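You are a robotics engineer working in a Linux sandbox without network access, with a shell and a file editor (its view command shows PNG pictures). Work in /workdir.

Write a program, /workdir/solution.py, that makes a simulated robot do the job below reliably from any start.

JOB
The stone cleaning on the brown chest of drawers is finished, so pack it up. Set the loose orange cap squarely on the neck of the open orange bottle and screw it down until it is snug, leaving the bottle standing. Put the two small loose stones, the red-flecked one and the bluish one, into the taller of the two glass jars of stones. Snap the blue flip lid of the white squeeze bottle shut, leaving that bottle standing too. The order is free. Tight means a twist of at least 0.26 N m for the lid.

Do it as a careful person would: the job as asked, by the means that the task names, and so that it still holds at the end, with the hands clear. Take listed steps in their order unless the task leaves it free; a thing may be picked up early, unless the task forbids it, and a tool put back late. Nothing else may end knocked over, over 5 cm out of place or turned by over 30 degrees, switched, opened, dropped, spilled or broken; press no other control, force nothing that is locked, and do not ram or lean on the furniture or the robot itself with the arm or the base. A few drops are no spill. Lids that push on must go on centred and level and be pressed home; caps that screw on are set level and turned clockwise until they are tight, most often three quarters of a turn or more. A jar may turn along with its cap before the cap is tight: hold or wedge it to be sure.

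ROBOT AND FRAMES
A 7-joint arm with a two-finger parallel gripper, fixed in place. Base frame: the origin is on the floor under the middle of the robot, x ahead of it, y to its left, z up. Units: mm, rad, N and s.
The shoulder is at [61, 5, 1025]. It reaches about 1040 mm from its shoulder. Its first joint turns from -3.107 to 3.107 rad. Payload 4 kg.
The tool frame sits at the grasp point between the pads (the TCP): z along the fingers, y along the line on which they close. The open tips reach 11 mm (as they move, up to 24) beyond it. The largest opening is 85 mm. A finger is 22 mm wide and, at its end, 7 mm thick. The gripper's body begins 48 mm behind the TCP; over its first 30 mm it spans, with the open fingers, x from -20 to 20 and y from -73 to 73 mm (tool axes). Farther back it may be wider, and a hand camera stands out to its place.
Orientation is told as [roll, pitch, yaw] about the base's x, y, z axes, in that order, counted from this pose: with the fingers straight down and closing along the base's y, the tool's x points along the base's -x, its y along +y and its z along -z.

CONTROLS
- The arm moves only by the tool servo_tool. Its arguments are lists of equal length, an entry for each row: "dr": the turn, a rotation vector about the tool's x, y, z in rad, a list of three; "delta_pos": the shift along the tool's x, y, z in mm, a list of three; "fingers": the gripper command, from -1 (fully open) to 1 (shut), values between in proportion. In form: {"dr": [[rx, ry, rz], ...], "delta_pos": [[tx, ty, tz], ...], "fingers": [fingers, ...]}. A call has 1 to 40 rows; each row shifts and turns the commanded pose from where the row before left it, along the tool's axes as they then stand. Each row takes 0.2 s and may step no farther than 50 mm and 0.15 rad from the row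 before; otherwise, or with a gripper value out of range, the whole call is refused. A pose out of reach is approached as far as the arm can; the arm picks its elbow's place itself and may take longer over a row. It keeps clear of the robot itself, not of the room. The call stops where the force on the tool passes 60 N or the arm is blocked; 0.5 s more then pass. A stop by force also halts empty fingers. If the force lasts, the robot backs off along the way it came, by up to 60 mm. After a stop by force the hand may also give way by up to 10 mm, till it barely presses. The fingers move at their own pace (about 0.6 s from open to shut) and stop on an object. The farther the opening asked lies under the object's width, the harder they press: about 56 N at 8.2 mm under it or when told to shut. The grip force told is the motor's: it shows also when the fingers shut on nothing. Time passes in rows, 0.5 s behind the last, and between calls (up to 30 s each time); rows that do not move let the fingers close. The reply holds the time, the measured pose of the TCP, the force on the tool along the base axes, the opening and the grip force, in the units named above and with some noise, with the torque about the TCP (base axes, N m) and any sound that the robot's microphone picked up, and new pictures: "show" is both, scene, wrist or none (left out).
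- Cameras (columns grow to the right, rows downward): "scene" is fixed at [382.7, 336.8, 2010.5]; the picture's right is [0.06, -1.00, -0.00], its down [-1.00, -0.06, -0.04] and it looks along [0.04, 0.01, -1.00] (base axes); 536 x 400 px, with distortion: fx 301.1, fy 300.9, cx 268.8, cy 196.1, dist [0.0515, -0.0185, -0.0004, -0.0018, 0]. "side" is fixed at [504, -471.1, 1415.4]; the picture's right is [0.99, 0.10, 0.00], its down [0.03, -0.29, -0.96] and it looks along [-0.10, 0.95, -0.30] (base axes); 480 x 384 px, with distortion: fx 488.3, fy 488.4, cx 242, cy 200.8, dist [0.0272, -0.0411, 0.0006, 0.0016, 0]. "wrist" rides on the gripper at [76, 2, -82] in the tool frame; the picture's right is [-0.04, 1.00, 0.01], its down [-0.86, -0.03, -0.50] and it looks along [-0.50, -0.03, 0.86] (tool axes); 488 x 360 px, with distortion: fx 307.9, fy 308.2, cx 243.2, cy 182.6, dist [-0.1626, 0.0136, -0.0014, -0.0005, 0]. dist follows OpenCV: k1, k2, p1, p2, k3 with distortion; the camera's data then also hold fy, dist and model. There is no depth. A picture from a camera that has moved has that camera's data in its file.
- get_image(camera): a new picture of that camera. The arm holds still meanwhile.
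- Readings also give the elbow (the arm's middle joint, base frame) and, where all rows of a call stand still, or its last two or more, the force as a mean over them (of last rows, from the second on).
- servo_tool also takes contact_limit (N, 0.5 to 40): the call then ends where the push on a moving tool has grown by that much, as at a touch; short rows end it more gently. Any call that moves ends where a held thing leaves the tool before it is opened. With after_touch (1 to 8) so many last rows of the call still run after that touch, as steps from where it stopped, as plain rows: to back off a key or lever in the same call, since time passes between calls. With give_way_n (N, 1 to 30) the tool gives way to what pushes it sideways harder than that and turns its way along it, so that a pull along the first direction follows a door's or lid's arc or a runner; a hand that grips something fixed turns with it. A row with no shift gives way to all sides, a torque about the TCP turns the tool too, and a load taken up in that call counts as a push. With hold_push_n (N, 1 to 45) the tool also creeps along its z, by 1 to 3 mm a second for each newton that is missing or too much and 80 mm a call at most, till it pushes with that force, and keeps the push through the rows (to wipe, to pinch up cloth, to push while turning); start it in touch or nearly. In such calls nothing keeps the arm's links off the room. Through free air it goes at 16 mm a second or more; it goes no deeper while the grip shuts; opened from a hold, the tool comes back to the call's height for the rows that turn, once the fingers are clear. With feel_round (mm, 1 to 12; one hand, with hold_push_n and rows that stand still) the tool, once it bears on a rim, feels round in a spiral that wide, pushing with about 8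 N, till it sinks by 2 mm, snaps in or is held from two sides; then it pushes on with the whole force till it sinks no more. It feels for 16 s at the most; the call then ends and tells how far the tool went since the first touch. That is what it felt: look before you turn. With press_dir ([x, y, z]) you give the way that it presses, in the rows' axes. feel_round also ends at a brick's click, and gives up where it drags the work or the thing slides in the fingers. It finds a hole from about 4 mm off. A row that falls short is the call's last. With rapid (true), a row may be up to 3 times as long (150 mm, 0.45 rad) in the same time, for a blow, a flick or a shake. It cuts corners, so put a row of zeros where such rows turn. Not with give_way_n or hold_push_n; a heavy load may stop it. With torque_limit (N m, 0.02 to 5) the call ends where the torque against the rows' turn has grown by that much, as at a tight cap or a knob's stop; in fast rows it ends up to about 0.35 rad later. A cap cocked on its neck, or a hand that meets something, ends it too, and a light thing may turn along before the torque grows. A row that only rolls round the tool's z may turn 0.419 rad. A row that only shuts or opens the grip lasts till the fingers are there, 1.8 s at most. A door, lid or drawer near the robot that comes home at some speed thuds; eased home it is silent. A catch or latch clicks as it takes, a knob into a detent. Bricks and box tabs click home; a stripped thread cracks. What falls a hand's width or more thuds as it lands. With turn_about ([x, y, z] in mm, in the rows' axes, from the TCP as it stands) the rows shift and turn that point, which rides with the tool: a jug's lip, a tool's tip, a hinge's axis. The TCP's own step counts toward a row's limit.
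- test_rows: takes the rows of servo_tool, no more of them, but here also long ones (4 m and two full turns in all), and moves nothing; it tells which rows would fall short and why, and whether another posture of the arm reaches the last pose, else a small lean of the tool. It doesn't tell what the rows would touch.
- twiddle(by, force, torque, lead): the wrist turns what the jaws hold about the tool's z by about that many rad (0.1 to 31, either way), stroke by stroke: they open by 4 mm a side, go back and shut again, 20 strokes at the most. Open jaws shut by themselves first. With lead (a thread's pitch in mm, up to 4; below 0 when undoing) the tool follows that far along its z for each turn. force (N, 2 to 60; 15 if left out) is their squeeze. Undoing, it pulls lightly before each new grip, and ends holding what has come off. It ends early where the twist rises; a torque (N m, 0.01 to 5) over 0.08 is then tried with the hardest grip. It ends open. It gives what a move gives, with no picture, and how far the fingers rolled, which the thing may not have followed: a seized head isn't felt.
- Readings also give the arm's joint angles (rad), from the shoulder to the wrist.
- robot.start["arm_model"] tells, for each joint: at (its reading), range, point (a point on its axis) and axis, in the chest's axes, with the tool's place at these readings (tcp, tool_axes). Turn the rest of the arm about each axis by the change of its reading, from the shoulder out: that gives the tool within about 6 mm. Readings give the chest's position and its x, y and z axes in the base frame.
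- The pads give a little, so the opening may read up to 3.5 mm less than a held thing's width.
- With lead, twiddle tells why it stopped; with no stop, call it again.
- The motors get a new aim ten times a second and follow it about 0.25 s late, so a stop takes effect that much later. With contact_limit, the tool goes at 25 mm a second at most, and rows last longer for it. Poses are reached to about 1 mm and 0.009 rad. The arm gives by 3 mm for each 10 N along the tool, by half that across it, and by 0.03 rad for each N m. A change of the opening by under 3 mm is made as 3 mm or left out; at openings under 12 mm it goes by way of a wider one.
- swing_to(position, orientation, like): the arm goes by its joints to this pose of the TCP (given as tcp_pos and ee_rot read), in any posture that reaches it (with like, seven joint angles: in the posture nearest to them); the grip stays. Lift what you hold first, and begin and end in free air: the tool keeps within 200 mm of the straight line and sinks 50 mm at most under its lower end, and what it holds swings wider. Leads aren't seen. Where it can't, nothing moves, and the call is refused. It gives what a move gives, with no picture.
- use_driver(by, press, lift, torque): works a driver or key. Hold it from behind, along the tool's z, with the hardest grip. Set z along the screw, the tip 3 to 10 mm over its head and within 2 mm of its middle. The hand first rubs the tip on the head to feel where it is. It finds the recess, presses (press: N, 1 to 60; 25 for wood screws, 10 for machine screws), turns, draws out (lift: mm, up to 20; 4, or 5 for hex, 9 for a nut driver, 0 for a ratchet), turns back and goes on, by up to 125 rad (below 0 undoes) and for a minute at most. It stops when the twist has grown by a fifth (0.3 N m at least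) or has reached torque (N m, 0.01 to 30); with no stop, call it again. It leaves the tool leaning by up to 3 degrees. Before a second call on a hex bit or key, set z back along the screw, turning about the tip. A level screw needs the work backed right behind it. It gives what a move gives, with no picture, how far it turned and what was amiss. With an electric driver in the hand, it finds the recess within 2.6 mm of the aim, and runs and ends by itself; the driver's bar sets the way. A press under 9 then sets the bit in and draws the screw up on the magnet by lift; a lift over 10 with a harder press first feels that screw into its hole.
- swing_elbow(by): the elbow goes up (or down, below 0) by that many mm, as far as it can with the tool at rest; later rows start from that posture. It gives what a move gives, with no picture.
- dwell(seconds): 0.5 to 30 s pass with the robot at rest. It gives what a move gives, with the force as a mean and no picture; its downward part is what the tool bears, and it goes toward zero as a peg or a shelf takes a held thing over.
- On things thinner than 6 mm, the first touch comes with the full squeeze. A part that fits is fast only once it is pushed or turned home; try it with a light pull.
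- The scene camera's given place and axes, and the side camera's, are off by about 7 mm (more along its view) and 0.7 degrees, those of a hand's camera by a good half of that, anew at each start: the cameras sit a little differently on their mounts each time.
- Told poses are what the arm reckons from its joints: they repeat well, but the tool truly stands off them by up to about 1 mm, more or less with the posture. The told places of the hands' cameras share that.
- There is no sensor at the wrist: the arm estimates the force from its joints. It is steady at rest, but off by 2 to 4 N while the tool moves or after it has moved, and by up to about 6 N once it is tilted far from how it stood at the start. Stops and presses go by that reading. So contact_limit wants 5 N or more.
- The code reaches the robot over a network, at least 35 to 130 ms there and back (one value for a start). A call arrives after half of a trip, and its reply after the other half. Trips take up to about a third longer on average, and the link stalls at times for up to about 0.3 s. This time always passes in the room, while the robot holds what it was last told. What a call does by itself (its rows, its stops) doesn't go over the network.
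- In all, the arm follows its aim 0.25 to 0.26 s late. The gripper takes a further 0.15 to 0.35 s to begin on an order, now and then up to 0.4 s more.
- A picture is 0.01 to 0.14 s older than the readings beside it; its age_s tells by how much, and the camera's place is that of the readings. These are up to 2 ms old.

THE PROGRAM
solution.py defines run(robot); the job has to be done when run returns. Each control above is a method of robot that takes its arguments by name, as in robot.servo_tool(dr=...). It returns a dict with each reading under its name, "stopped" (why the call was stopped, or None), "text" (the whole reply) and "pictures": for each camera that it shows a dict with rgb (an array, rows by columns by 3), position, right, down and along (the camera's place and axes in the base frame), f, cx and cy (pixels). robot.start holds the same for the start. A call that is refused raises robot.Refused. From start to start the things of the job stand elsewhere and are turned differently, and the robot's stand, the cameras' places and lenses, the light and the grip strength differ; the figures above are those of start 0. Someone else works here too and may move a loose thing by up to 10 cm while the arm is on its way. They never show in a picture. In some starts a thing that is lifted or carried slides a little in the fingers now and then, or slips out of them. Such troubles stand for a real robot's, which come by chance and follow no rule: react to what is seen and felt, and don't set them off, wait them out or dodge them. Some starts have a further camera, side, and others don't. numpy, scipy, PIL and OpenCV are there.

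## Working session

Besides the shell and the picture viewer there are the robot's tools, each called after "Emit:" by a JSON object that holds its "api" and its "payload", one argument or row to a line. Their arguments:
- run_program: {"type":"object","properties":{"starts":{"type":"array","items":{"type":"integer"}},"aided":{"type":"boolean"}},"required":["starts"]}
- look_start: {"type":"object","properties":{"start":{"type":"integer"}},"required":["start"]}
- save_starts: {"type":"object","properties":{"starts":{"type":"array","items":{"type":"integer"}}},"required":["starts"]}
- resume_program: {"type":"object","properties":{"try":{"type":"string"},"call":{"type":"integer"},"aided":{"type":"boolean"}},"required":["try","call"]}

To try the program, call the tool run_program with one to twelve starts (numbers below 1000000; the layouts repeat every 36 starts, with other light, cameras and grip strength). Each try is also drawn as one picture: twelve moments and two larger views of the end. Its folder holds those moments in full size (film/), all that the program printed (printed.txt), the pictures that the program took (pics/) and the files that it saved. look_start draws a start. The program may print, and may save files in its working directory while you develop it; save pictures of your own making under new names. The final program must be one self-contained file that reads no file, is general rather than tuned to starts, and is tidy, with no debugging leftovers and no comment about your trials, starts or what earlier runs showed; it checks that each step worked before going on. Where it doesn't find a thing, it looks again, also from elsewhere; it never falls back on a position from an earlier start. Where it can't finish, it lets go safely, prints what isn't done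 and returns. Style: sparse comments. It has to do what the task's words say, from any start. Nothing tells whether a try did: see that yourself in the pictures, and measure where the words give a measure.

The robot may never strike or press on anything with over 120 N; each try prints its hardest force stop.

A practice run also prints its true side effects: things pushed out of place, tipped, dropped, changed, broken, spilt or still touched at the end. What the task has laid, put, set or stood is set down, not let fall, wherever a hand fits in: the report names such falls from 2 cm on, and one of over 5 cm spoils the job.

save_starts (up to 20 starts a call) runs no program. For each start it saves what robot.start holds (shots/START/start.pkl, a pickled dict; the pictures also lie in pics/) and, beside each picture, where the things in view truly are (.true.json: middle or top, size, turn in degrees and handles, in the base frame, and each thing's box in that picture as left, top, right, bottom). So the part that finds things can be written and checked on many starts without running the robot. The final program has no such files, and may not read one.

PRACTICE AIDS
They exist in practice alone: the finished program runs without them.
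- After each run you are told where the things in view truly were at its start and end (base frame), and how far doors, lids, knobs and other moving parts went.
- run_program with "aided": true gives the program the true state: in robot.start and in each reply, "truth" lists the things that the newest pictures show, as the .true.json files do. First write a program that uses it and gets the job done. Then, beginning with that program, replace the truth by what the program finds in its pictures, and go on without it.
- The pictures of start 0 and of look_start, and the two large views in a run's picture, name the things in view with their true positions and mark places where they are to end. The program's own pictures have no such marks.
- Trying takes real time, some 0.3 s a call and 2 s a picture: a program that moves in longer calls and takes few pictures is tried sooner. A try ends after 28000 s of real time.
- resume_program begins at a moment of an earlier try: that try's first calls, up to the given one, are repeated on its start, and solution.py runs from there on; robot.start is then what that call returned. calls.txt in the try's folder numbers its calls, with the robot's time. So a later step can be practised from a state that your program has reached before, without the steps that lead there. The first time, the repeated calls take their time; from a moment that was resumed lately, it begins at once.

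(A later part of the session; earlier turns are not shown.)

```bash
cd /workdir && cat src/60_job.py src/x_log.py
```

```text
# ---------------------------------------------------------------- the job

def worth(clearance):
    """What a clearance counts for in choosing a way: much while it is small."""
    return 22 * np.tanh(clearance / 13) if clearance > 0 else -np.inf


def turned(pose, centre, angle):
    """This pose turned anticlockwise about the upright through `centre`."""
    turn = rot(UP * angle)
    return centre + turn @ (pose[0] - centre), turn @ pose[1]


def moved(poses, offset):
    return [(position + offset, axes) for position, axes in poses]


def foot_in_hand(axes, width, gap, slide=0.0):
    """Where, in the tool frame, a thing's foot lies when the tips that pinch it clear the top by `gap`."""
    up = axes[..., 2, :]
    x = np.clip(slide - 15 * up[..., 0], -7, 7)
    height = gap + x * up[..., 0] + 11 * np.abs(up[..., 0]) + (width / 2 + 10) * np.abs(up[..., 1])
    return np.stack([x, 0 * x, 0 * x + tip_reach(width)], -1) - up * np.asarray(height)[..., None]


def flap_push(lid, axes):
    """For shut fingers held so: the TCP's way that folds the flap down, and its leverage at the start."""
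    radius, out = lid[3], heading(lid[4])
    pin, hinge = np.cross(UP, out), lid[:3] + out * 1.05 * radius

    def touch(angle, spot):
        """Where the TCP stands to touch the flap's rim, or its face (None), and which way it pushes."""
        length, face = -rot(pin * angle) @ out, rot(pin * angle) @ UP
        point, push, overhang = hinge + radius * (0.4 * face + 1.7 * length), -face, 0.0
        if spot is not None:
            spoke = length * np.cos(spot) + pin * np.sin(spot)
            point, overhang = hinge + radius * (0.4 * face + 1.05 * length + spoke), 12.0
            push = unit(np.cross(axes[:, 2], np.cross(face, spoke)))
            push *= -np.sign(push @ (spoke + 0.01 * face))
        corner = np.clip(push @ axes * 4, -1, 1) * [11, 7.5, 0] + UP * (tip_reach(0) - overhang)
        return point - axes @ corner, push, push @ np.cross(point - hinge, pin)

    spot = max(np.linspace(-1.0, 1.0, 11), key=lambda s: touch(lid[5], s)[2])
    stops = [touch(angle, spot if axes[:, 2] @ rot(pin * angle) @ UP > 0.05 else None)
             for angle in np.linspace(max(lid[5], 0.35), 0.15, 12)]
    start, push, leverage = stops[0]
    return [start - 11 * push] + [stop[0] for stop in stops], leverage


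class Job(Looker):
    def __init__(self, robot):
        super().__init__(robot)
        self.scene = None
        self.done = []
        self.way_out = []
        self.taken_from = None
        self.cap_on = False
        self.cap_width = None
        self.first_drop = None

    def survey(self, earlier=(), shift=0.0):
        self.room = Room(self.top, lambda points: ceiling(self.top, points))
        self.arm.grip(OPEN)
        views = self.overview(shift)
        if earlier:
            self.calibrate(views)
            views += earlier
            self.top.rise_to(top_height(views, self.top))
            self.top = exact_top(views, self.top, self.arm.shoulder)
        self.scene = Scene(views, self.top)
        self.room = self.scene.room()
        dev_scene(self)

    def rising(self, pose, direction, straight, room, opening):
        """A way up into free air that is straight at first, then leans and dodges as needed; or None."""
        arm, body = self.arm, hand_points(opening)
        way = [(pose[0] + direction * d, pose[1]) for d in np.linspace(0, straight, 4)]
        if not all(arm.reaches(*p) for p in way):
            return None
        shifts = [0 * UP, *heading(around(6)) * 7]
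        turns = [0 * UP, 0.08 * UP, -0.08 * UP, *heading(around(8)) * 0.05, *heading(around(8)) * 0.14]
        while way[-1][0][2] < 1.325 * self.top.z + 50:
            position, axes = way[-1]
            options = []
            for shift, turn in itertools.product(shifts, turns):
                step = position + shift + UP * 20, rot(turn) @ axes
                if arm.reaches(*step) and np.abs(arm.posture(*step) - arm.posture(*way[-1])).max() < 0.6:
                    free = room.clearance([step], body)
                    options.append((min(free, 22) - 0.2 * norm(shift) - 25 * norm(turn), step))
                    if options[-1][0] >= 22:
                        break
            if not options:
                return None
            way.append(max(options, key=lambda option: option[0])[1])
        return way

    def withdraw(self):
        """Back up the way that the hand came down."""
        way, self.way_out = [p for p in self.way_out if p[0][2] > self.arm.position[2] + 3], []
        arrived = self.arm.move(way, step=20)
        if not arrived:
            self.way_out = way
            raise Trouble("the hand was stopped on its way up: " + str(self.arm.stopped))

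    def approach(self, poses):
        if not self.arm.move(poses, step=20, contact_limit=9):
            raise Trouble("the hand met something: " + str(self.arm.stopped))

    # ------------------------------------------------------------ picking up

    def plan_pick(self, name, width, gap, pitches):
        """The freest way down to a thing; `pitches` maps the tool's possible leans to their costs."""
        arm, room, body = self.arm, self.scene.room(name), hand_points(width + 18)
        rolls, slides = ([0], [0]) if name == CAP else (np.arange(-3, 4) * 0.07, [-4, 0, 4])
        yaw, pitch, roll, slide = (a.ravel() for a in np.meshgrid(around(72), list(pitches), rolls, slides))
        axes = tool_axes(yaw, pitch, roll)
        feet = foot_in_hand(axes, width, gap, slide)
        positions = at_height(self.scene.small[name], self.top.z) - np.einsum("nij,nj->ni", axes, feet)
        cost = (np.array([pitches[p] for p in pitch]) + 35 * np.abs(roll) + 0.5 * np.abs(slide)
                + 0.3 * np.abs(arm.posture(positions, axes)[:, 6]) + 3 * ~arm.reaches(positions, axes, 0.15))
        best, plan = -np.inf, None
        for i in sorted(np.flatnonzero(arm.reaches(positions, axes, 0.02)), key=cost.__getitem__):
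            grasp = positions[i], axes[i]
            if worth(room.clearance([grasp], body)) - cost[i] <= best + 0.5:
                continue
            for direction in (UP, -axes[i][:, 2]):
                way = self.rising(grasp, direction, 55, room, width + 18)
                merit = worth(room.clearance(way, body)) - cost[i] if way else -np.inf
                if merit > best:
                    best, plan = merit, (way, pitch[i], feet[i])
                    note = name, pitch[i], roll[i], slide[i], room.clearance(way, body), arm.posture(*grasp)
        if plan is None:
            raise Trouble("the hand has no room at the " + name)
        print("# plan", note)
        return plan

    def pick(self, name, width, gap, pitches, locate):
        """Take a thing up; return the tool's lean and the place of the thing's foot in the tool frame."""
        arm = self.arm
        opening = width + 18
        way, pitch, foot = self.plan_pick(name, width, gap, pitches)
        arm.grip(opening)
        self.travel(way[-1])
        self.way_out = way
        self.approach(way[:2:-1])
        place = locate(self.snap())
        if place is None:
            raise Trouble("the " + name + " is no longer where it was seen")
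        dev_err(name, place)
        arm.aim = arm.pose
        way = self.way_out = moved(way[:4], at_height(place - self.scene.small[name], 0)) + way[4:]
        self.approach(way[2::-1])
        arm.grip(width + 6)
        arm.grip(0, rest=2)
        print("# width", arm.width)
        if not 0.55 * width < arm.width < width + 8:
            arm.grip(opening)
            raise Trouble("the fingers missed the " + name)
        self.taken_from = way, opening
        dev_held(self, name, foot)
        self.withdraw()
        return pitch, foot

    def look_at_small(self, name):
        if name not in self.scene.small:
            raise Trouble("the " + name + " was not found")
        place = self.scene.small[name]
        views = self.tour([(place + self.top.along * side + UP * 0.5 * self.top.z, place, 0) for side in (-35, 35)])
        self.scene.views += views
        return views

    # ------------------------------------------------------------ the stones

    def plan_drop(self, jar, foot):
        """The most upright way down into the jar."""
        room, body = self.scene.room(JAR), hand_points(40)
        rim = at_height(jar, self.top.z + JAR_HEIGHTS[0] * jar[3])
        plans = []
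        for pitch, yaw in itertools.product(np.arange(-3, 7) * 0.1, around(24)):
            axes = tool_axes(yaw, pitch)
            low = rim - UP * 50 - axes @ foot, axes
            if self.arm.reaches(*low, 0.03) and self.arm.reaches(low[0] - 75 * axes[:, 2], axes):
                merit = worth(room.clearance([low], body)) - 20 * abs(pitch) - 0.7 * abs(self.arm.posture(*low)[6])
                plans.append((merit, low, pitch))
        for _, low, pitch in sorted(plans, key=lambda plan: -plan[0]):
            way = self.rising(low, -low[1][:, 2], 75, room, 40)
            if way and room.clearance(way, body) > 4:
                print("# drop", (pitch, room.clearance(way, body)))
                return way
        raise Trouble("the hand has no room at the jar")

    def pack_stone(self, name):
        arm, top = self.arm, self.top
        if len(self.scene.jars) < 2:
            raise Trouble("the two jars were not found")
        self.look_at_small(name)
        pitches = {pitch: 12 * abs(pitch) for pitch in np.arange(-8, 11) * 0.08}
        _, foot = self.pick(name, 30, 4, pitches, lambda view: fit_stone(view, top, self.scene.small[name]))
        jar = self.scene.jars[0]
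        way = self.plan_drop(jar, foot)
        self.travel(way[-1], step=25)
        self.way_out = way
        self.approach(way[:0:-1])
        arm.move([(way[0][0] + 14 * way[0][1][:, 2], way[0][1])], step=2, contact_limit=5)
        arm.shift(-2.5 * arm.axes[:, 2])
        dev_held(self, name, foot)
        self.taken_from = None
        arm.grip(arm.width + 6, rest=3)
        print("# heard", arm.heard)
        self.withdraw()
        dev_jar(self, name)

    # ------------------------------------------------------------ the cap

    def plan_turns(self, room, seat, pitch, foot):
        """The pose that seats the cap at the start of the longest free clockwise stroke, and that stroke."""
        arm, body, yaws = self.arm, hand_points(60), -around(48)
        poses = [(seat - tool_axes(yaw, pitch) @ foot, tool_axes(yaw, pitch)) for yaw in yaws]
        good = [arm.reaches(*pose, 0.03) and arm.reaches(pose[0] + UP * 32, pose[1])
                and room.clearance([pose], body) >= 12 for pose in poses]
        runs = [(good[i:] + good[:i] + [False]).index(False) for i in range(48)]
        return poses[np.argmax(runs)], (max(runs) - 1) * 2 * np.pi / 48

    def screw_cap(self):
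        arm, top = self.arm, self.top
        if self.scene.mouth is None:
            raise Trouble("the orange bottle was not found")
        views = self.circle(self.scene.mouth[:3], 200)
        self.calibrate(views)
        mouth, score = fit_ring(views, hollow, self.scene.mouth, [5, 5, 12, 2])
        print("# mouth", score); dev_err(BOTTLE, mouth)
        if score < 0.45:
            raise Trouble("the bottle's mouth was not found")
        yaw = bottle_yaw(views, top, mouth, np.arange(-0.2, 3.4, 0.02))
        views = self.look_at_small(CAP)
        cap, score = fit_ring(views, more_orange, [*self.scene.small[CAP][:2], top.z + 24, 20], [8, 8, 0, 3], depth=24)
        width, height = 2 * mouth[3] + 6.5, 1.45 * mouth[3]
        print("# cap", cap, score, width, height)
        room, seat = self.scene.room(BOTTLE), mouth[:3] - UP * 2
        turns = {pitch: self.plan_turns(room, seat, pitch, foot_in_hand(tool_axes(0, pitch), width, 6))
                 for pitch in np.arange(-6, 9) * 0.1}
        pitches = {pitch: 14 * abs(pitch) + 5 / stroke for pitch, (_, stroke) in turns.items() if stroke > 0.7}
        print("# strokes", {p: round(t[1], 1) for p, t in turns.items()})

        def locate(view):
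            ring, score = fit_ring([view], more_orange, [*cap[:2], top.z + height - 1, width / 2], [10, 10, 0, 2],
                                   depth=height - 2)
            print("# cap close", ring, score)
            return ring[:3] if score > 0.3 else None

        pitch, foot = self.pick(CAP, width, 6, pitches, locate)
        start, stroke = turns[pitch]
        way = self.rising(start, UP, 32, room, width)
        self.travel(way[-1], step=25)
        self.way_out = way
        self.approach(way[:2:-1])
        view = self.snap()
        ring, score = fit_ring([view], hollow, mouth, [6, 6, 0, 0])
        print("# mouth close", ring - mouth, score)
        dev_held(self, CAP, foot)
        arm.aim = arm.pose
        arm.move([way[3]])
        arm.move(moved([start], 21 * UP), step=5)
        for offset in [0 * UP, *heading(around(6)) * 1.1, *heading(around(12)) * 2.1, *heading(around(18)) * 3.1]:
            arm.move(moved([start], 21 * UP + offset), step=5)
            arm.move(moved([start], -10 * UP + offset), step=2, contact_limit=6)
            if arm.position[2] < start[0][2] + 8:
                print("# seat", offset[:2], arm.position - start[0])
                break
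            arm.shift(4 * UP)
            arm.settle()
        else:
            raise Trouble("the cap did not go over the neck")
        self.taken_from = None
        dev_bottle(self)
        used = 0.0

        def wind(angle, rate=0.14, lead=0.0, **options):
            nonlocal used
            centre = arm.aim[0] + arm.aim[1] @ foot
            stops = np.linspace(0, angle, int(abs(angle) / rate) + 2)[1:]
            arm.move([turned((arm.aim[0] - UP * lead * a, arm.aim[1]), centre, -a) for a in stops], turn=rate, **options)
            used += angle

        def twist(angle, push, **options):
            if not -0.01 < used + angle < stroke:
                arm.bear_down(1)
                arm.grip(width + 14)
                wind(stroke * (angle < 0) - used)
                arm.grip(0, rest=2)
            arm.bear_down(push, 1.5)
            wind(angle, lead=0.64, **options)

        def lag():
            place = at_height(arm.position + arm.axes @ foot, mouth[2])
            return yaw - bottle_yaw([self.snap()], top, place, yaw + np.arange(-0.8, 0.5, 0.02))

        lags = []
        for _ in range(26):
            twist(0.3, 10)
            lags.append(lag())
            if lags[-1] > 0.16:
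                break
        print("# lags", len(lags), np.degrees(lags).round().astype(int))
        twist(-lags[-1] - 0.1, 1)
        print("# back", np.degrees(lag()))
        dev_bottle(self)
        z0 = arm.position[2]
        note = []
        for push in (1, 15, 28):
            m = []
            for i in range(21):
                twist(0.3, push)
                m.append(arm.moment[2])
            note.append("P%d: %.2f+-%.2f z%.1f" % (push, np.mean(m), np.std(m), arm.position[2] - z0))
        m = []
        for i in range(21):
            twist(-0.3, 1)
            m.append(arm.moment[2])
        print("# spin", *note, "back %.2f" % np.mean(m), "G", arm.reply["gripper_force"])
        dev_bottle(self)
        z0 = arm.position[2]
        note = []
        for push in range(20, 60, 6):
            arm.bear_down(push, 1.5)
            note.append("%d:%.1f" % (arm.force[2], z0 - arm.position[2]))
            if z0 - arm.position[2] > 3:
                break
        print("# slip", *note)
        arm.bear_down(1)
        arm.grip(width + 16)
        arm.settle()
        self.way_out = self.rising(arm.aim, UP, 32, room, width + 16) or moved([arm.aim], UP * 32)
        self.withdraw()
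        dev_bottle(self)

    # ------------------------------------------------------------ the flip lid

    def plan_flap(self, lid):
        arm, room, body = self.arm, self.scene.room(LID), hand_points(0)
        plans = []
        for lean, side, yaw in itertools.product(np.arange(0, 1.25, 0.15), around(16), around(12)):
            axes = rot(heading(side) * lean) @ tool_axes(yaw + lid[4])
            if (lean == 0 and side) or not arm.reaches(lid[:3] + UP * 15 - 24 * axes[:, 2], axes):
                continue
            places, leverage = flap_push(lid, axes)
            if arm.reaches(np.array(places), axes, 0.02).all():
                merit = min(leverage, 18) - 10 * lean - abs(arm.posture(places[0], axes)[6]) - abs(np.sin(2 * yaw))
                plans.append((merit, [(place, axes) for place in places], lean, leverage))
        for need in (14, 5):
            for _, path, lean, leverage in sorted(plans, key=lambda plan: -plan[0]):
                if room.clearance(path, body) >= need:
                    ways = [self.rising(pose, -pose[1][:, 2], 40, room, 0) for pose in (path[0], path[-1])]
                    if all(ways) and room.clearance(ways[0] + ways[1], body) >= need:
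                        print("# flap", lean, leverage, need)
                        return path, *ways
        raise Trouble("the hand has no room at the flip lid")

    def shut_lid(self):
        arm = self.arm
        if self.scene.lid is None:
            raise Trouble("the blue lid was not found")
        lid, score = fit_lid(self.circle(self.scene.lid, 230), [*self.scene.lid, 19, 0, 1.4], [16, 16, 14, 3, np.pi, 1.3])
        print("# lid", lid, score)
        if score < 0.45:
            raise Trouble("the blue lid was not found")
        path, way_in, way_out = self.plan_flap(lid)
        self.travel(way_in[-1])
        arm.grip(0)
        self.way_out = way_in
        self.approach(way_in[::-1])
        if not arm.move(path, step=3, contact_limit=9):
            print("# flap stop", arm.force, arm.position - path[-1][0])
        self.way_out = way_out
        dev_lid(self)
        arm.shift(-16 * UP, step=1.5, contact_limit=6)
        rest = arm.pose
        if "click" not in arm.heard:
            arm.bear_down(53, 8)
        heard = arm.heard
        print("# press", arm.position - rest[0], arm.aim[0] - rest[0], arm.force, heard)
        arm.move([rest], step=3)
        self.withdraw()
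        dev_lid(self)
        if "click" not in heard:
            raise Trouble("the lid did not click")

    def work(self):
        self.survey(self.get_ready())
        steps = {CAP: self.screw_cap, RED_STONE: lambda: self.pack_stone(RED_STONE),
                 BLUE_STONE: lambda: self.pack_stone(BLUE_STONE), LID: self.shut_lid}
        for name, step in steps.items():
            TAG[0] = name
            try:
                step()
                self.done.append(name)
            except Trouble as trouble:
                print("TROUBLE", name, trouble)
                self.arm.grip(self.arm.width + 14)
                self.withdraw()
            self.arm.settle()
            self.arm.grip(OPEN)


def run(robot):
    Job(robot).work()
import pickle, builtins
_f=open('out.txt','w')
def print(*a,**k): builtins.print(*a,file=_f,flush=True,**k)
np.set_printoptions(precision=2,suppress=True,linewidth=200)
LOG=[]; TRUTH={}; TAG=['']
class Spy:
    def __init__(s,r):
        s._r=r; s.start=r.start; s.Refused=r.Refused; s._note('start',{},r.start)
    def _note(s,n,k,o):
        LOG.append((n,TAG[0],k,o))
        for t in o.get('truth') or []: TRUTH[t['name']]=t
    def __getattr__(s,n):
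        def f(**k):
            o=getattr(s._r,n)(**k); s._note(n,k,o); return o
        return f
_run=run
def run(robot):
    try: _run(Spy(robot))
    except Exception:
        import traceback; print(traceback.format_exc()); builtins.print('EXCEPTION')
    finally: pickle.dump(LOG,open('log.pkl','wb'))
TN={RED_STONE:'jasper stone',BLUE_STONE:'sodalite stone',CAP:'lid',BOTTLE:'cleaner bottle',JAR:'tall jar',LID:'cream cleanser flip lid'}
def dev(f):
    def g(*a):
        if TRUTH:
            try: f(*a)
            except KeyError as e: print('dev?',e)
    return g
def _c(n): return np.array(TRUTH[TN[n]]['centre'])
@dev
def dev_scene(j):
    s=j.scene
    print('@ z',j.top.z-TRUTH['tall jar']['foot_top_z'][0],j.top.half.round(),{n[:3]:int(norm((p[:3]-_c(n))[:2])) for n,p in [*s.small.items(),(BOTTLE,s.mouth),(LID,s.lid)]+[(JAR,p) for p in s.jars[:1]] if p is not None})
@dev
def dev_err(n,p): print('@ err',n[:8],p[:2]-_c(n)[:2])
@dev
def dev_held(j,n,foot):
    j.robot.get_image(camera='wrist'); t=TRUTH[TN[n]]
    print('@ held',(_c(n)-j.arm.position)@j.arm.axes-foot,t['tilt'],j.arm.width)
@dev
def dev_jar(j,n):
    a=_c(n); o=j.robot.get_image(camera='wrist'); t=TRUTH['tall jar']; rim=at_height(t['centre'],t['foot_top_z'][1]-.268*t['size'][2]); R=rot(UP*np.radians(t['yaw']+122))
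    F=[f for f in o['truth'] if f['name']=='field stone' and norm((f['centre']-rim)[:2])<50]
    print('@ JAR k%.2f'%(t['size'][2]/225),((a-rim)@R).round(),'to',[((_c(k)-rim)@R).round() for k in (RED_STONE,BLUE_STONE) if k==n or k in j.done],'stack',[(*((f['centre']-rim)@R).round().astype(int).tolist()[:2],f['tilt']) for f in sorted(F,key=lambda f:-f['centre'][2])])
B0=[]
def dev_turn(j,total):
    B0.append(TRUTH['cleaner bottle']['yaw']); a=j.arm
    j.robot.get_image(camera='wrist'); b=TRUTH['cleaner bottle']; d=np.degrees(wrap(np.radians(B0[0]-b['yaw']))); m=-a.moment@a.axes[:,2]
    print('%d:%d%s'%(np.degrees(total),m*100,'/%d'%d if abs(d)>.5 else ''),end=' ')
    return abs(d)>14 or m>.8
@dev
def dev_bottle(j):
    j.robot.get_image(camera='wrist'); b=TRUTH['cleaner bottle']; c=TRUTH['lid']
    print('@ bottle',b['centre'],b['yaw'],b['tilt'],'cap',c['centre'],c['yaw'],c['tilt'])
@dev
def dev_lid(j):
    j.robot.get_image(camera='wrist'); b=TRUTH['cream cleanser']
    print('@ lid',TRUTH[TN[LID]]['now'],b['centre'],b['yaw'],b['tilt'])
```

```bash
cd /workdir && cat src/25_top.py src/27_room.py src/30_calib.py src/35_map.py src/40_find.py
```

```text
# ---------------------------------------------------------------- the chest's top

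def disc(radius):
    return cv2.getStructuringElement(cv2.MORPH_ELLIPSE, (2 * radius + 1,) * 2)


def morph(mask, operation, radius):
    return cv2.morphologyEx(mask.astype(np.uint8), operation, disc(radius)) > 0


def largest(mask, weights=None, share=1.0):
    """The biggest patch of a mask, and any others that have this share of its size."""
    labels, count = ndimage.label(mask)
    if not count:
        return mask
    sizes = ndimage.sum(mask if weights is None else weights, labels, range(1, count + 1))
    return np.isin(labels, 1 + np.flatnonzero(sizes >= share * sizes.max()))


def log_colour(rgb, blur=0.7):
    """Per pixel: redness log(R/G), blueness log(B/G) and log brightness."""
    r, g, b = np.log(cv2.GaussianBlur(rgb.astype(np.float32), (0, 0), blur) + 6).transpose(2, 0, 1)
    return np.dstack([r - g, b - g, (r + g) / 2])


class Top:
    """The chest's top: a level rectangle whose second axis points to the wall behind it."""

    def __init__(self, points, z, shoulder):
        (x, y), size, angle = cv2.minAreaRect(points[:, :2].astype(np.float32))
        self.z = z
        self.centre = np.array([x, y, z])
        back = heading(np.radians(angle) + (np.pi / 2 if size[0] > size[1] else 0))
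        self.back = back if back @ (self.centre - shoulder) > 0 else -back
        self.along = np.cross(self.back, UP)
        self.axes = np.column_stack([self.along, self.back, UP])
        self.half = np.array([max(size), min(size)]) / 2

    def rise_to(self, z):
        self.z = self.centre[2] = z

    def point(self, local):
        return self.centre + np.asarray(local, float) @ self.axes.T

    def local(self, points):
        return (points - self.centre) @ self.axes

    def grid(self, step, margin=0.0):
        x, y = (np.arange(-half, half, s) for half, s in zip(self.half + margin, np.broadcast_to(step, 2)))
        return self.point(np.stack(np.meshgrid(x, y, [0.0], indexing="ij"), -1)[:, :, 0])

    def holds(self, points, margin=0.0):
        return np.all(np.abs(self.local(points)[..., :2]) < self.half - margin, -1)


def rough_top(scene, shoulder):
    """The big brown patch in the overhead picture, put at a common furniture height."""
    rows, columns = np.indices(scene.rgb.shape[:2])
    central = np.exp(-((columns - scene.centre[0]) ** 2 + (rows - scene.centre[1]) ** 2) / (2 * 130.0 ** 2))
    colour = log_colour(scene.rgb, 1.5)
    warmth = 3 * colour[..., 0] - colour[..., 1]
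    wood = morph(warmth > 0.5 * np.percentile(warmth[central > 0.7], 80), cv2.MORPH_OPEN, 2)
    wood = ndimage.binary_fill_holes(morph(wood, cv2.MORPH_CLOSE, 3))
    wood = largest(morph(wood, cv2.MORPH_OPEN, 8), central, 0.25)
    if wood.sum() < 3000:
        raise Trouble("the chest of drawers is not in view")
    z = 800.0
    return Top(scene.on_level(np.argwhere(wood)[::5, ::-1], z), z, shoulder)


class Room:
    """Distances to the two walls of the chest's corner and to whatever stands on it."""

    CELL = 4.0

    def __init__(self, top, heights):
        """`heights` gives, for points of the top, how high above them things reach."""
        self.top = top
        self.low = np.array([-top.half[0] - 150, -top.half[1] - 150, -30.0])
        high = np.array([top.half[0] + 40, top.half[1] + 40, 500.0])
        x, y, z = (np.arange(lo, hi, self.CELL) for lo, hi in zip(self.low, high))
        local = np.stack(np.meshgrid(x, y, [0.0], indexing="ij"), -1)[:, :, 0]
        level = heights(top.point(local))
        level = np.where(level > 0, level, -25.0)
        level[np.any(local[..., :2] > top.half + 10, -1)] = np.inf
        self.distance = (ndimage.distance_transform_edt(z > level[..., None]).astype(np.float32) - 0.5) * self.CELL

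    def gaps(self, points):
        cells = np.round((self.top.local(points) - self.low) / self.CELL).astype(int)
        return self.distance.flat[np.ravel_multi_index(np.moveaxis(cells, -1, 0), self.distance.shape, "clip")]

    def clearance(self, poses, body):
        return min(self.gaps(position + body @ axes.T).min() for position, axes in poses)


def ceiling(top, points):
    """How high anything on the chest may reach: the picture at the wall is taller than the rest."""
    return np.where(top.local(points)[..., 1] > top.half[1] - 110, 0.41, 0.325) * top.z * top.holds(points, -30)


# ---------------------------------------------------------------- the hand camera's true place

class Calibration:
    """Finds how the hand camera really sits, from features that its pictures share."""

    SPREAD = np.array([3.5, 3.5, 6.0, 0.006, 0.006, 0.006])

    def __init__(self):
        self.mount = np.zeros(6)
        self.views, self.features, self.pairs = [], [], []
        self.sift = cv2.SIFT_create(900, contrastThreshold=0.012, edgeThreshold=8, enable_precise_upscale=True)

    def add(self, view):
        grey = cv2.cvtColor(view.rgb, cv2.COLOR_RGB2GRAY)
        keys, codes = self.sift.detectAndCompute(grey, morph(view.usable, cv2.MORPH_ERODE, 4).astype(np.uint8))
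        if len(keys) < 10:
            return
        rays = view.rays([key.pt for key in keys])
        for other, (other_rays, other_codes) in zip(self.views, self.features):
            if norm(other.eye - view.eye) < 25:
                continue
            matches = np.array([(a.queryIdx, a.trainIdx) for a, b in cv2.BFMatcher().knnMatch(codes, other_codes, 2)
                                if a.distance < 0.8 * b.distance], int).reshape(-1, 2)
            a, b = rays[matches[:, 0]], other_rays[matches[:, 1]]
            good = np.abs(self.misses(view, other, a, b)) < 9
            if good.sum() >= 6:
                self.pairs.append((view, other, a[good], b[good]))
        self.views.append(view)
        self.features.append((rays, codes))

    @staticmethod
    def misses(first, second, a, b):
        """By about how many pixels matched rays pass each other."""
        base = unit(second.eye - first.eye)
        a, b = np.cross(a @ first.axes.T, base), np.cross(b @ second.axes.T, base)
        return first.focal[0] * (np.cross(a, b) @ base) / np.sqrt(norm(a) ** 2 + norm(b) ** 2 + 1e-6)

    def solve(self):
        def residuals(scaled):
            for view in self.views:
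                view.correct(scaled * self.SPREAD)
            parts = [(self.misses(*pair), min(1, 40 / len(pair[2]))) for pair in self.pairs]
            return np.concatenate([np.sign(e) * np.sqrt(w * np.log1p((e / soft) ** 2)) for e, w in parts] + [scaled])

        scaled = self.mount / self.SPREAD
        for soft in (2.0, 0.5):
            scaled = optimize.least_squares(residuals, scaled, ftol=1e-5, max_nfev=25).x
        self.mount = scaled * self.SPREAD
        for view in self.views:
            view.correct(self.mount)

    def cloud(self):
        """The matched features as points in space."""
        points = [np.zeros((0, 3))]
        for first, second, a, b in self.pairs:
            good = np.abs(self.misses(first, second, a, b)) < 1
            a, b = a[good] @ first.axes.T, b[good] @ second.axes.T
            across = np.cross(a, b)
            depth = np.sum(np.cross(second.eye - first.eye, b) * across, 1) / np.maximum(norm(across) ** 2, 1e-9)
            points.append((first.eye + a * depth[:, None])[(norm(across) > 0.15) & (depth > 0)])
        return np.vstack(points)


def top_height(views, top):
    """The level at which the wood grain of all pictures falls into one."""
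    grains = []
    for view in views:
        colour = log_colour(view.rgb, 0.8)
        grain = colour[..., 2] - cv2.GaussianBlur(colour[..., 2], (0, 0), 3)
        grain /= np.sqrt(cv2.GaussianBlur(grain ** 2, (0, 0), 5)) + 0.005
        grains.append(grain * (view.usable & (colour[..., 0] > 0.12)))
    grid = top.grid((9.0, 2.5))

    def agreement(z):
        stack = np.array([view.sample(grain, grid + UP * (z - top.z)) for view, grain in zip(views, grains)])
        return np.sum(stack.sum(0) ** 2) - np.sum(stack ** 2)

    z = max(top.z + np.arange(-150, 150, 4.0), key=agreement)
    return max(z + np.arange(-4, 4, 0.25), key=agreement)


# ---------------------------------------------------------------- what stands on the chest

def classify(view, top):
    """Sort a picture's pixels by how their colour differs from the wood's."""
    colour = log_colour(view.rgb)
    grid = top.grid(6.0, -20)
    samples = view.sample(colour, grid)[view.sees(grid)]
    samples = samples[(samples[:, 0] > 0.15) & (samples[:, 1] < 0.03) & (samples[:, 1] > -0.55)]
    view.tint = colour - np.median(samples if len(samples) > 50 else colour.reshape(-1, 3), 0)
    red, blue, light = cv2.GaussianBlur(view.tint, (0, 0), 0.7).transpose(2, 0, 1)
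    view.pale = 0.82 * blue - 0.57 * red
    pink = 0.57 * blue + 0.82 * red
    view.pink = np.where(view.rgb[..., 0] > 240, np.maximum(pink, 0), pink)
    odd = (view.pale < -0.13) | (view.pale > 0.21) | (np.abs(view.pink) > 0.06)
    wood = (~odd & view.usable).astype(np.float32)
    odd |= light - cv2.blur(light * wood, (81, 81)) / (cv2.blur(wood, (81, 81)) + 1e-3) > 0.3
    view.bare = ~morph(morph(odd, cv2.MORPH_OPEN, 1), cv2.MORPH_CLOSE, 2) & view.usable
    view.orange = 0.5 * np.clip(light, 0, 0.5) - blue > 0.33
    view.warm = odd & (view.pale < 0.05) & (blue < 0.1)
    view.red = (pink > 0.2) & (blue > 0.1) & (blue < 0.45)
    view.blue = blue > 0.55
    view.grey = (view.pale > 0.24) & (np.abs(pink + 0.08) < 0.17) & ~view.blue


def share(views, kind, points, weights=None):
    """Of the pictures that see each point, the share that show this kind of pixel there."""
    hits, seen = 0.0, 1e-6
    for view in views:
        values = view.sample(np.dstack([getattr(view, kind) * view.usable, view.usable]), points)
        weight = 1.0 if weights is None else weights(view, points)
        hits, seen = hits + weight * values[..., 0], seen + weight * values[..., 1]
    return hits / (np.maximum(seen, min(3, len(views))) if weights is None else seen)


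def steepness(view, points):
    return np.exp(-(norm((points - view.eye)[..., :2]) / (view.eye - points)[..., 2] / 0.45) ** 2) + 1e-3


def exact_top(views, top, shoulder):
    grid = top.grid(4.0, (150, 100))
    wood = morph(share(views, "bare", grid) > 0.5, cv2.MORPH_OPEN, 4)
    return Top(grid[wood & largest(morph(wood, cv2.MORPH_CLOSE, 6), share=0.3)], top.z, shoulder)


def peaks(score, grid, count, apart):
    """The best places of a map with their scores, this far from each other at least."""
    score, found = score.copy(), []
    for _ in range(count):
        best = np.unravel_index(np.argmax(score), score.shape)
        if score[best] <= 0:
            break
        found.append((grid[best], score[best]))
        score[norm((grid - grid[best])[..., :2]) < apart] = 0
    return found


def search(score, guess, spread, rounds=14, count=300):
    """Maximise a score that takes rows of parameters, by drawing ever closer round the best rows."""
    random = np.random.default_rng(0)
    spread = np.asarray(spread, float)
    rows = guess + spread * random.uniform(-1, 1, (4 * count, len(spread)))
    for turn in range(rounds):
        scores = score(rows)
        best = rows[np.argsort(-scores)[:count // 12]]
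        scatter = 0.6 * best.std(0) + 0.15 * spread * 0.65 ** turn
        rows = np.vstack([best, random.choice(best, count) + scatter * random.normal(size=(count, len(spread)))])
    return best[0], scores.max()


def ring_score(views, contrast, rows, gap, depth=0.0):
    """How well level circles (x, y, z, radius), or drums this deep under them, lie on an edge.

    `contrast` rates the step in tint from outside to inside."""
    spokes, total, seen = heading(around(40)), 0.0, 0.0
    for view in views:
        image = np.dstack([view.tint, view.usable])
        near_side = (view.eye - rows[:, :3]) @ spokes.T > rows[:, 3:]
        centres = rows[:, None, :3] - UP * depth * near_side[..., None]
        inner, outer = (view.sample(image, centres + spokes * (rows[:, 3, None, None] + side * gap))
                        for side in (-1, 1))
        usable = inner[..., 3] * outer[..., 3] > 0.99
        total, seen = total + (contrast(inner[..., :3] - outer[..., :3]) * usable).sum(1), seen + usable.sum(1)
    return total / np.maximum(seen, 28 * min(len(views), 4))


def fit_ring(views, contrast, guess, spread, gaps=(2.5, 0.8), depth=0.0):
    for gap in gaps:
        guess, score = search(lambda rows: ring_score(views, contrast, rows, gap, depth), guess, spread)
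        spread = np.minimum(spread, gap)
    return guess, ring_score(views, contrast, guess[None], max(gap, 2.0), depth)[0]


def greyer(step):
    return np.tanh((0.82 * step[..., 1] - 0.57 * step[..., 0]) / 0.2)


def more_orange(step):
    return np.tanh((step[..., 2] - step[..., 1]) / 0.8)


def hollow(step):
    return np.tanh((norm(step * [1, 0.6, 0.5]) - 0.7 * step[..., 2]) / 0.7)


def find_jars(views, top):
    """Columns of grey stones that stand in a grey ring of glass, as (x, y, top of the stones, radius)."""
    grid = top.grid(4.0, -40)
    spokes = heading(around(16))
    column = np.mean([share(views, "grey", grid + UP * h) for h in (20, 45, 70, 95)], 0)
    column = cv2.GaussianBlur(column, (0, 0), 3) - cv2.GaussianBlur(column, (0, 0), 12)
    jars = []
    for place, _ in peaks(column, grid, 6, 70):
        ring, score = fit_ring(views, greyer, [*place[:2], top.z + 4, 55], [12, 12, 0, 13], (3.0,))
        within = ring_score(views, greyer, ring * [[1, 1, 1, part] for part in (0.72, 0.76, 0.8)], 3.0).min()
        jars.append((min(score, 0.2 - within), ring))
    jars = sorted(jars, key=lambda jar: -jar[0])
    print("#", [round(float(j[0]), 2) for j in jars])
    levels = np.arange(40, 240, 3.0)
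    for _, ring in jars[:2]:
        solid = share(views, "grey", ring[:3] + spokes * 14 + UP * levels[:, None, None]).mean(1)
        ring[2] += levels[np.argmax(np.cumsum(solid - 0.8 * solid[:20].mean()))]
    return sorted([ring for score, ring in jars[:2] if score > 0.2], key=lambda ring: -ring[2] - 4 * ring[3])


def find_bottle(views, top):
    """The mouth above the tallest orange thing, as (x, y, z, radius)."""
    grid = top.grid(4.0, -10)
    column = np.mean([share(views, "orange", grid + UP * top.z * h) for h in (0.19, 0.22, 0.25, 0.27)], 0)
    mouths = []
    for place, filled in peaks(cv2.GaussianBlur(column, (0, 0), 3), grid, 3, 60):
        ring, score = fit_ring(views, hollow, [*place[:2], 1.29 * top.z, 17], [14, 14, 20, 3], (4.0, 2.0))
        mouths.append((score * filled, ring))
    print("#", [round(float(j[0]), 2) for j in mouths])
    score, ring = max(mouths, key=lambda mouth: mouth[0], default=(0, None))
    return ring if score > 0.12 else None


def bottle_surface(height):
    """Points and normals of an oval bottle with round shoulders, its long side along x."""
    levels, spokes = np.r_[0, np.linspace(0.005, 0.86, 40)], heading(around(120))
    spokes /= np.sum(np.abs(spokes) ** 2.5, 1, keepdims=True) ** 0.4
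    taper = np.interp(levels, [0, 0.005, 0.03, 0.66, 0.73, 0.8, 0.94], [0.3, 0.1, 0, 0, 0.1, 0.32, 1])[:, None, None]
    points = height * (spokes * ((1 - taper) * [0.215, 0.134, 0] + taper * 0.072) + UP * levels[:, None, None])
    return points, unit(np.cross(np.gradient(points, axis=1), np.gradient(points, axis=0)))


def bottle_yaw(views, top, mouth, yaws):
    """Which of these bearings of the bottle's long side puts its outline best on the pictures' edges."""
    foot = at_height(mouth, top.z)
    points, normals = bottle_surface(mouth[2] - top.z)
    scores = np.zeros(len(yaws))
    for view in views:
        image = np.dstack([view.tint, view.usable])
        for i, yaw in enumerate(yaws):
            turn = rot(UP * yaw)
            facing = np.sum(normals * ((view.eye - foot) @ turn - points), -1) > 0
            outline = facing & ~(np.roll(facing, 1, 1) & np.roll(facing, -1, 1) & np.roll(facing, 1, 0))
            places, outward = foot + points[outline] @ turn.T, normals[outline] @ turn.T
            for gap in (2.0, 4.0):
                inner, outer = (view.sample(image, places + outward * side) for side in (-gap, gap))
                scores[i] += np.mean(np.tanh(norm((inner - outer)[:, :3]) / 0.6) * inner[:, 3] * outer[:, 3])
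    return yaws[np.argmax(ndimage.gaussian_filter1d(scores, 0.04 / abs(yaws[1] - yaws[0])))]


def find_lid(views, top):
    """The middle of a small blue thing at a bottle's height, above something white."""
    grid = top.grid(6.0, -20)[:, :, None] + UP * np.arange(0.2, 0.31, 0.01)[:, None] * top.z
    blue = share(views, "blue", grid)
    blue = ndimage.gaussian_filter(blue, (1.5, 1.5, 1)) - ndimage.gaussian_filter(blue, (9, 9, 1))
    place, score = (peaks(blue, grid, 1, 0) + [(None, 0)])[0]
    print("#", [round(float(j[1]), 2) for j in peaks(blue, grid, 2, 80)])
    return place if score > 0.2 else None


def spot_looks(view, grid, step):
    """For each place of a grid: the tint and speckle of a stone-sized spot, and how much bare wood lies round it."""
    def mean(image, radius):
        kernel = disc(round(radius / step)).astype(np.float32)
        return cv2.filter2D(image, -1, kernel / kernel.sum())

    light = view.tint[..., 2]
    speckle = np.abs(light - cv2.GaussianBlur(light, (0, 0), 2))
    image = view.sample(np.dstack([view.tint, speckle, view.usable, view.bare]), grid)
    rim = (mean(image[..., 4:], 36) * 36 ** 2 - mean(image[..., 4:], 26) * 26 ** 2) / (36 ** 2 - 26 ** 2)
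    return np.dstack([mean(image[..., :5], 10), rim[..., 1] / np.maximum(rim[..., 0], 0.5)]).transpose(2, 0, 1)


def ramp(value, zero, one):
    return np.clip((value - zero) / (one - zero), 0, 1)


def find_small(views, top, jars):
    """The likeliest places of the cap and the stones, for those that are seen."""
    grid = top.grid(2.0, 5) + UP * 12
    scores, seen = 0.0, 0.0
    for view in views:
        red, blue, light, speckle, usable, alone = spot_looks(view, grid, 2.0)
        stone = ramp(speckle, 0.015, 0.05) * ramp(light, -0.35, -0.1)
        looks = [stone * ramp(blue, 0.05, 0.12) * ramp(red, -0.25, -0.16) * ramp(red, 0.15, 0.05)
                 * ramp(0.57 * blue + 0.82 * red, -0.04, 0.01),
                 stone * ramp(blue, 0.15, 0.25) * ramp(blue, 0.7, 0.55) * ramp(red, -0.18, -0.26),
                 ramp(0.5 * light - blue, 0.3, 0.45) * ramp(light, 0.1, 0.3) * ramp(speckle, 0.1, 0.06)]
        weight = (usable > 0.98) * np.sqrt(steepness(view, grid))
        scores, seen = scores + np.array(looks + [ramp(alone, 0.2, 0.7)]) * weight, seen + weight
    *scores, alone = scores / np.maximum(seen, 0.8)
    for jar in jars:
        alone *= norm(grid[..., :2] - jar[:2]) > jar[3] + 5
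    halo = disc(16) - np.pad(disc(14), 2)
    found = {}
    for name, score in zip((RED_STONE, BLUE_STONE, CAP), scores):
        score = cv2.GaussianBlur(score, (0, 0), 2.5)
        best = peaks((score - 0.7 * cv2.dilate(score, halo)) * alone, grid, 2, 40)
        print("#", [round(float(j[1]), 2) for j in best])
        if best and best[0][1] > 0.35:
            weight = score * (norm(grid - best[0][0]) < 22)
            found[name] = np.tensordot(weight, grid, 2) / weight.sum()
    return found


def fit_stone(view, top, place):
    """The middle of the speckled patch near this place in a close picture, or None."""
    offsets = np.arange(-45.0, 46)
    grid = at_height(place, top.z + 11) + np.stack(np.meshgrid(offsets, offsets, [0.0]), -1)[:, :, 0]
    odd = morph(view.sample(~view.bare & view.usable & (view.tint[..., 1] > 0), grid) > 0.5, cv2.MORPH_CLOSE, 3)
    kernel = np.pad(disc(13), 11) / disc(13).sum() - 0.7 * (disc(24) - np.pad(disc(19), 5)) / (np.pi * 215)
    match = cv2.filter2D(odd.astype(np.float32), -1, kernel) * (norm(grid - grid[45, 45]) < 16)
    for middle, score in peaks(match, grid, 1, 0):
        print("# stone", round(float(score), 2))
        if score > 0.5:
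            return grid[morph(odd, cv2.MORPH_OPEN, 4) & (norm(grid - middle) < 20)].mean(0)
    return None


def lid_outline(lid):
    """Points on the collar and on the flap of a lid (x, y, z of the collar's top, radius, hinge bearing, opening)."""
    centre, radius, out = lid[:3], lid[3], heading(lid[4])
    ring = heading(around(20)) * radius
    flap = np.vstack([ring, ring + UP * 0.4 * radius]) - out * 1.05 * radius
    return (centre + np.vstack([ring, ring - UP * 0.85 * radius]),
            centre + out * 1.05 * radius + flap @ rot(np.cross(UP, out) * lid[5]).T)


def fit_lid(views, guess, spread):
    """The lid whose outline best covers the blue patches, and how well it does."""
    patches = []
    for view in views:
        zone = view.cover(np.asarray(guess[:3]) + box_points([(-65, 65), (-65, 65), (-15, 40)], 200)) & view.usable
        if zone.any():
            x, y, w, h = cv2.boundingRect(zone.astype(np.uint8))
            blue = ramp(view.tint[..., 1], 0.3, 0.6)
            patches.append((view, (x, y), ((2 * blue - 1) * zone)[y:y + h, x:x + w].astype(np.float32)))

    def overlap(lid):
        parts, total, area = lid_outline(lid), 0.0, 1.0
        for view, corner, blue in patches:
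            mask = np.zeros(blue.shape, np.uint8)
            for part in parts:
                pixels = np.round((view.project(part) - corner) * 16).astype(np.int32)
                cv2.fillConvexPoly(mask, cv2.convexHull(pixels), 1, shift=4)
            count = cv2.countNonZero(mask)
            total, area = total + cv2.mean(blue, mask)[0] * count, area + count
        return total, area

    lid, _ = search(lambda rows: np.array([overlap(row)[0] for row in rows]), guess, spread, 18, 120)
    return lid, np.divide(*overlap(lid))
```

```bash
cd /workdir && cat lib.py mont.py t14.py t20.py; ls runs | tail -30
```

```text
import pickle,glob,sys,time,os
for f in sorted(glob.glob('/workdir/src/[0-9]*.py')): exec(compile(open(f).read(),f,'exec'))
from mont import montage
np.set_printoptions(precision=1,suppress=True,linewidth=200)
def load(d):
    L=pickle.load(open(d+'/log.pkl','rb'))
    class R: start=L[0][3]
    arm=Arm(R); V=[]; T={}; S=[]
    for n,tag,k,o in L:
        if 'tcp_pos' in o: arm.read(o)
        for t in o.get('truth') or []: T[t['name']]=t
        for c,p in o['pictures'].items():
            v=View(p); v.width=arm.width; v.tag=tag; v.T=dict(T); v.pose=arm.pose
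            if c=='wrist': v.mask_fingers(*arm.pose,arm.width); V.append(v)
            if c=='scene': S.append(v)
    return arm,V,S,T
def runs(p): return sorted(glob.glob(f'/workdir/runs/{p}*'),key=lambda d:(d.split('_start')[0],int(d.split('start')[-1])))
def bgr(v): return v.rgb[...,::-1].copy()
def draw(im,v,P,c=(0,255,0),sc=1,off=(0,0)):
    for p in v.project(np.reshape(P,(-1,3))): cv2.circle(im,tuple(np.round((p-off+.5)*sc-.5).astype(int)),0 if sc<2 else 1,c,-1)
def loadc(d):
    arm,V,S,T=load(d)
    f=d+'/mount.npy'; f='/workdir/cache/'+d.split('/')[-1]+'.npy'; os.makedirs('/workdir/cache',exist_ok=True)
    if not os.path.exists(f):
        c=Calibration()
        for v in V[1:30]: c.add(v)
        c.solve(); np.save(f,c.mount)
    m=np.load(f)
    for v in V: v.correct(m); v.usable[:]=True; v.mask_fingers(*v.pose,v.width)
    return arm,V,S,T
def prep(d):
    arm,V,S,T=loadc(d); z0=T['tall jar']['foot_top_z'][0]
    top=rough_top(S[0],arm.shoulder)
    top=Top(S[0].on_level(S[0].project(top.grid(10.).reshape(-1,3)),z0),z0,arm.shoulder)
    sv=[v for v in V if v.tag in('first','survey')]
    for v in V: classify(v,top)
    top=exact_top(sv,top,arm.shoulder)
    return arm,V,sv,T,top
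def tbox(t,g=0,k=1):
    s=np.array(t['size'])/2*k+g
    return np.array(t['centre'])+box_points([(-a,a) for a in s],30)@rot(UP*np.radians(t['yaw'])).T
def scene(d):
    arm,V,sv,T,top=prep(d); f='cache/S2'+d.split('/')[-1]
    if not os.path.exists(f):
        S=Scene(sv,top); pickle.dump({k:v for k,v in S.__dict__.items() if k!='views'},open(f,'wb'))
    S=Scene.__new__(Scene); S.__dict__=pickle.load(open(f,'rb')); S.views=sv
    j=Job.__new__(Job); j.arm=arm; j.top=top; j.scene=S; j.done=[]; j.first_drop=None
    return j,V,T
import cv2,numpy as np,sys
def montage(ims,cols,out,labels=None):
    h=max(i.shape[0] for i in ims);w=max(i.shape[1] for i in ims)
    rows=(len(ims)+cols-1)//cols
    M=np.zeros((rows*h,cols*w,3),np.uint8)
    for k,i in enumerate(ims):
        if i.ndim==2:i=np.dstack([i]*3)
        y,x=k//cols*h,k%cols*w
        M[y:y+i.shape[0],x:x+i.shape[1]]=i
        if labels is not None:
            cv2.putText(M,str(labels[k]),(x+3,y+14),0,0.5,(0,0,0),3);cv2.putText(M,str(labels[k]),(x+3,y+14),0,0.5,(0,255,255),1)
    cv2.imwrite(out,M)
if __name__=='__main__':
    out,cols,sc=sys.argv[1],int(sys.argv[2]),float(sys.argv[3])
    fs=sys.argv[4:]
    montage([cv2.resize(cv2.imread(f),None,fx=sc,fy=sc,interpolation=cv2.INTER_CUBIC if sc>1 else cv2.INTER_AREA) for f in fs],cols,out,[f.replace('/pics','')[-22:-4] for f in fs])
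from lib import *
import lib
ims=[]
for d in sum([runs(a) for a in sys.argv[1:]],[]):
    out=[]; lib.print=lambda *a: out.append(a)
    j,V,T=scene(d); S=j.scene; t=time.time(); s=d[-2:]+' '
    for n in (RED_STONE,BLUE_STONE):
        try: j.plan_pick(n,30,4,{pitch: 12 * abs(pitch) for pitch in np.arange(-8, 11) * 0.08}); o=out[-1][1]; s+='%s p%.2f r%.2f s%d f%d q%.1f| '%(n[0],*o[1:5],o[5][6])
        except Trouble as e: s+='NONE | '
    try: j.plan_drop(S.jars[0],foot_in_hand(DOWN,30,4)); s+='drop p%.1f f%d | '%out[-1][1][:2]
    except Trouble as e: s+=str(e)
    room=S.room(BOTTLE); turns = {pitch: j.plan_turns(room, S.mouth[:3], pitch, foot_in_hand(tool_axes(0,pitch), 40, 6)) for pitch in np.arange(-6, 9) * 0.1}
    try: j.plan_pick(CAP,40,6,{pitch: 14 * abs(pitch) + 5 / stroke for pitch, (_, stroke) in turns.items() if stroke > 0.7}); o=out[-1][1]; s+='cap p%.2f f%d s%.1f| '%(o[1],o[4],turns[o[1]][1])
    except Trouble as e: s+=str(e)
    print(s,'%.0fs'%(time.time()-t),flush=True)
    R=S.room(); top=j.top
    h=(R.distance<0).sum(2)*4-30
    im=cv2.resize(cv2.applyColorMap(np.clip(h*.7,0,255).astype(np.uint8),cv2.COLORMAP_TURBO),None,fx=1.3,fy=1.3,interpolation=0)
    ims.append(np.ascontiguousarray(np.rot90(im[30:,30:])))
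montage(ims,4,'v/a.png')
from lib import *
for d in sys.argv[1:]:
    L=pickle.load(open('runs/'+d+'/log.pkl','rb')); s=d[-10:]+' '; foot=None; T={}; tg=None
    for n,tag,k,o in L:
        for t in o.get('truth') or []: T[t['name']]=t
        if 'tcp_pos' not in o: continue
        A=Rotation.from_euler('xyz',o['ee_rot']).as_matrix()@DOWN; p=np.array(o['tcp_pos'])
        if 'hold_push_n' in k and tag==CAP:
            if foot is None: c=np.array(T['lid']['centre']); foot=(c-p0)@A0
            s+='%d:%d(%.1f,%.1f,%.1f)t%.1f '%(np.degrees(o['ee_rot'][2]),o['ft_force'][2],*(p+A@foot-c),np.degrees(np.arccos(-A[2,2])))
        p0,A0=p,A
        if tag==LID and o['grip_width']<5 and d.endswith('t1'): print(p,o['ft_force'],A[:,2]*10,A[:,0]*10,T['cream cleanser']['centre'],T['cream cleanser']['tilt'])
    print(s); print(T['cream cleanser'])
011_start14
011_start17
011_start38
011_start40
011_start49
011_start5
011_start51
011_start6
011_start9
012_start5
013_start10
014_start10
014_start3
015_start2
015_start5
016_start10
016_start5
017_start0
017_start1
017_start14
017_start16
017_start19
017_start2
017_start7
017_start8
018_start1
018_start11
018_start17
018_start3
018_start8
```

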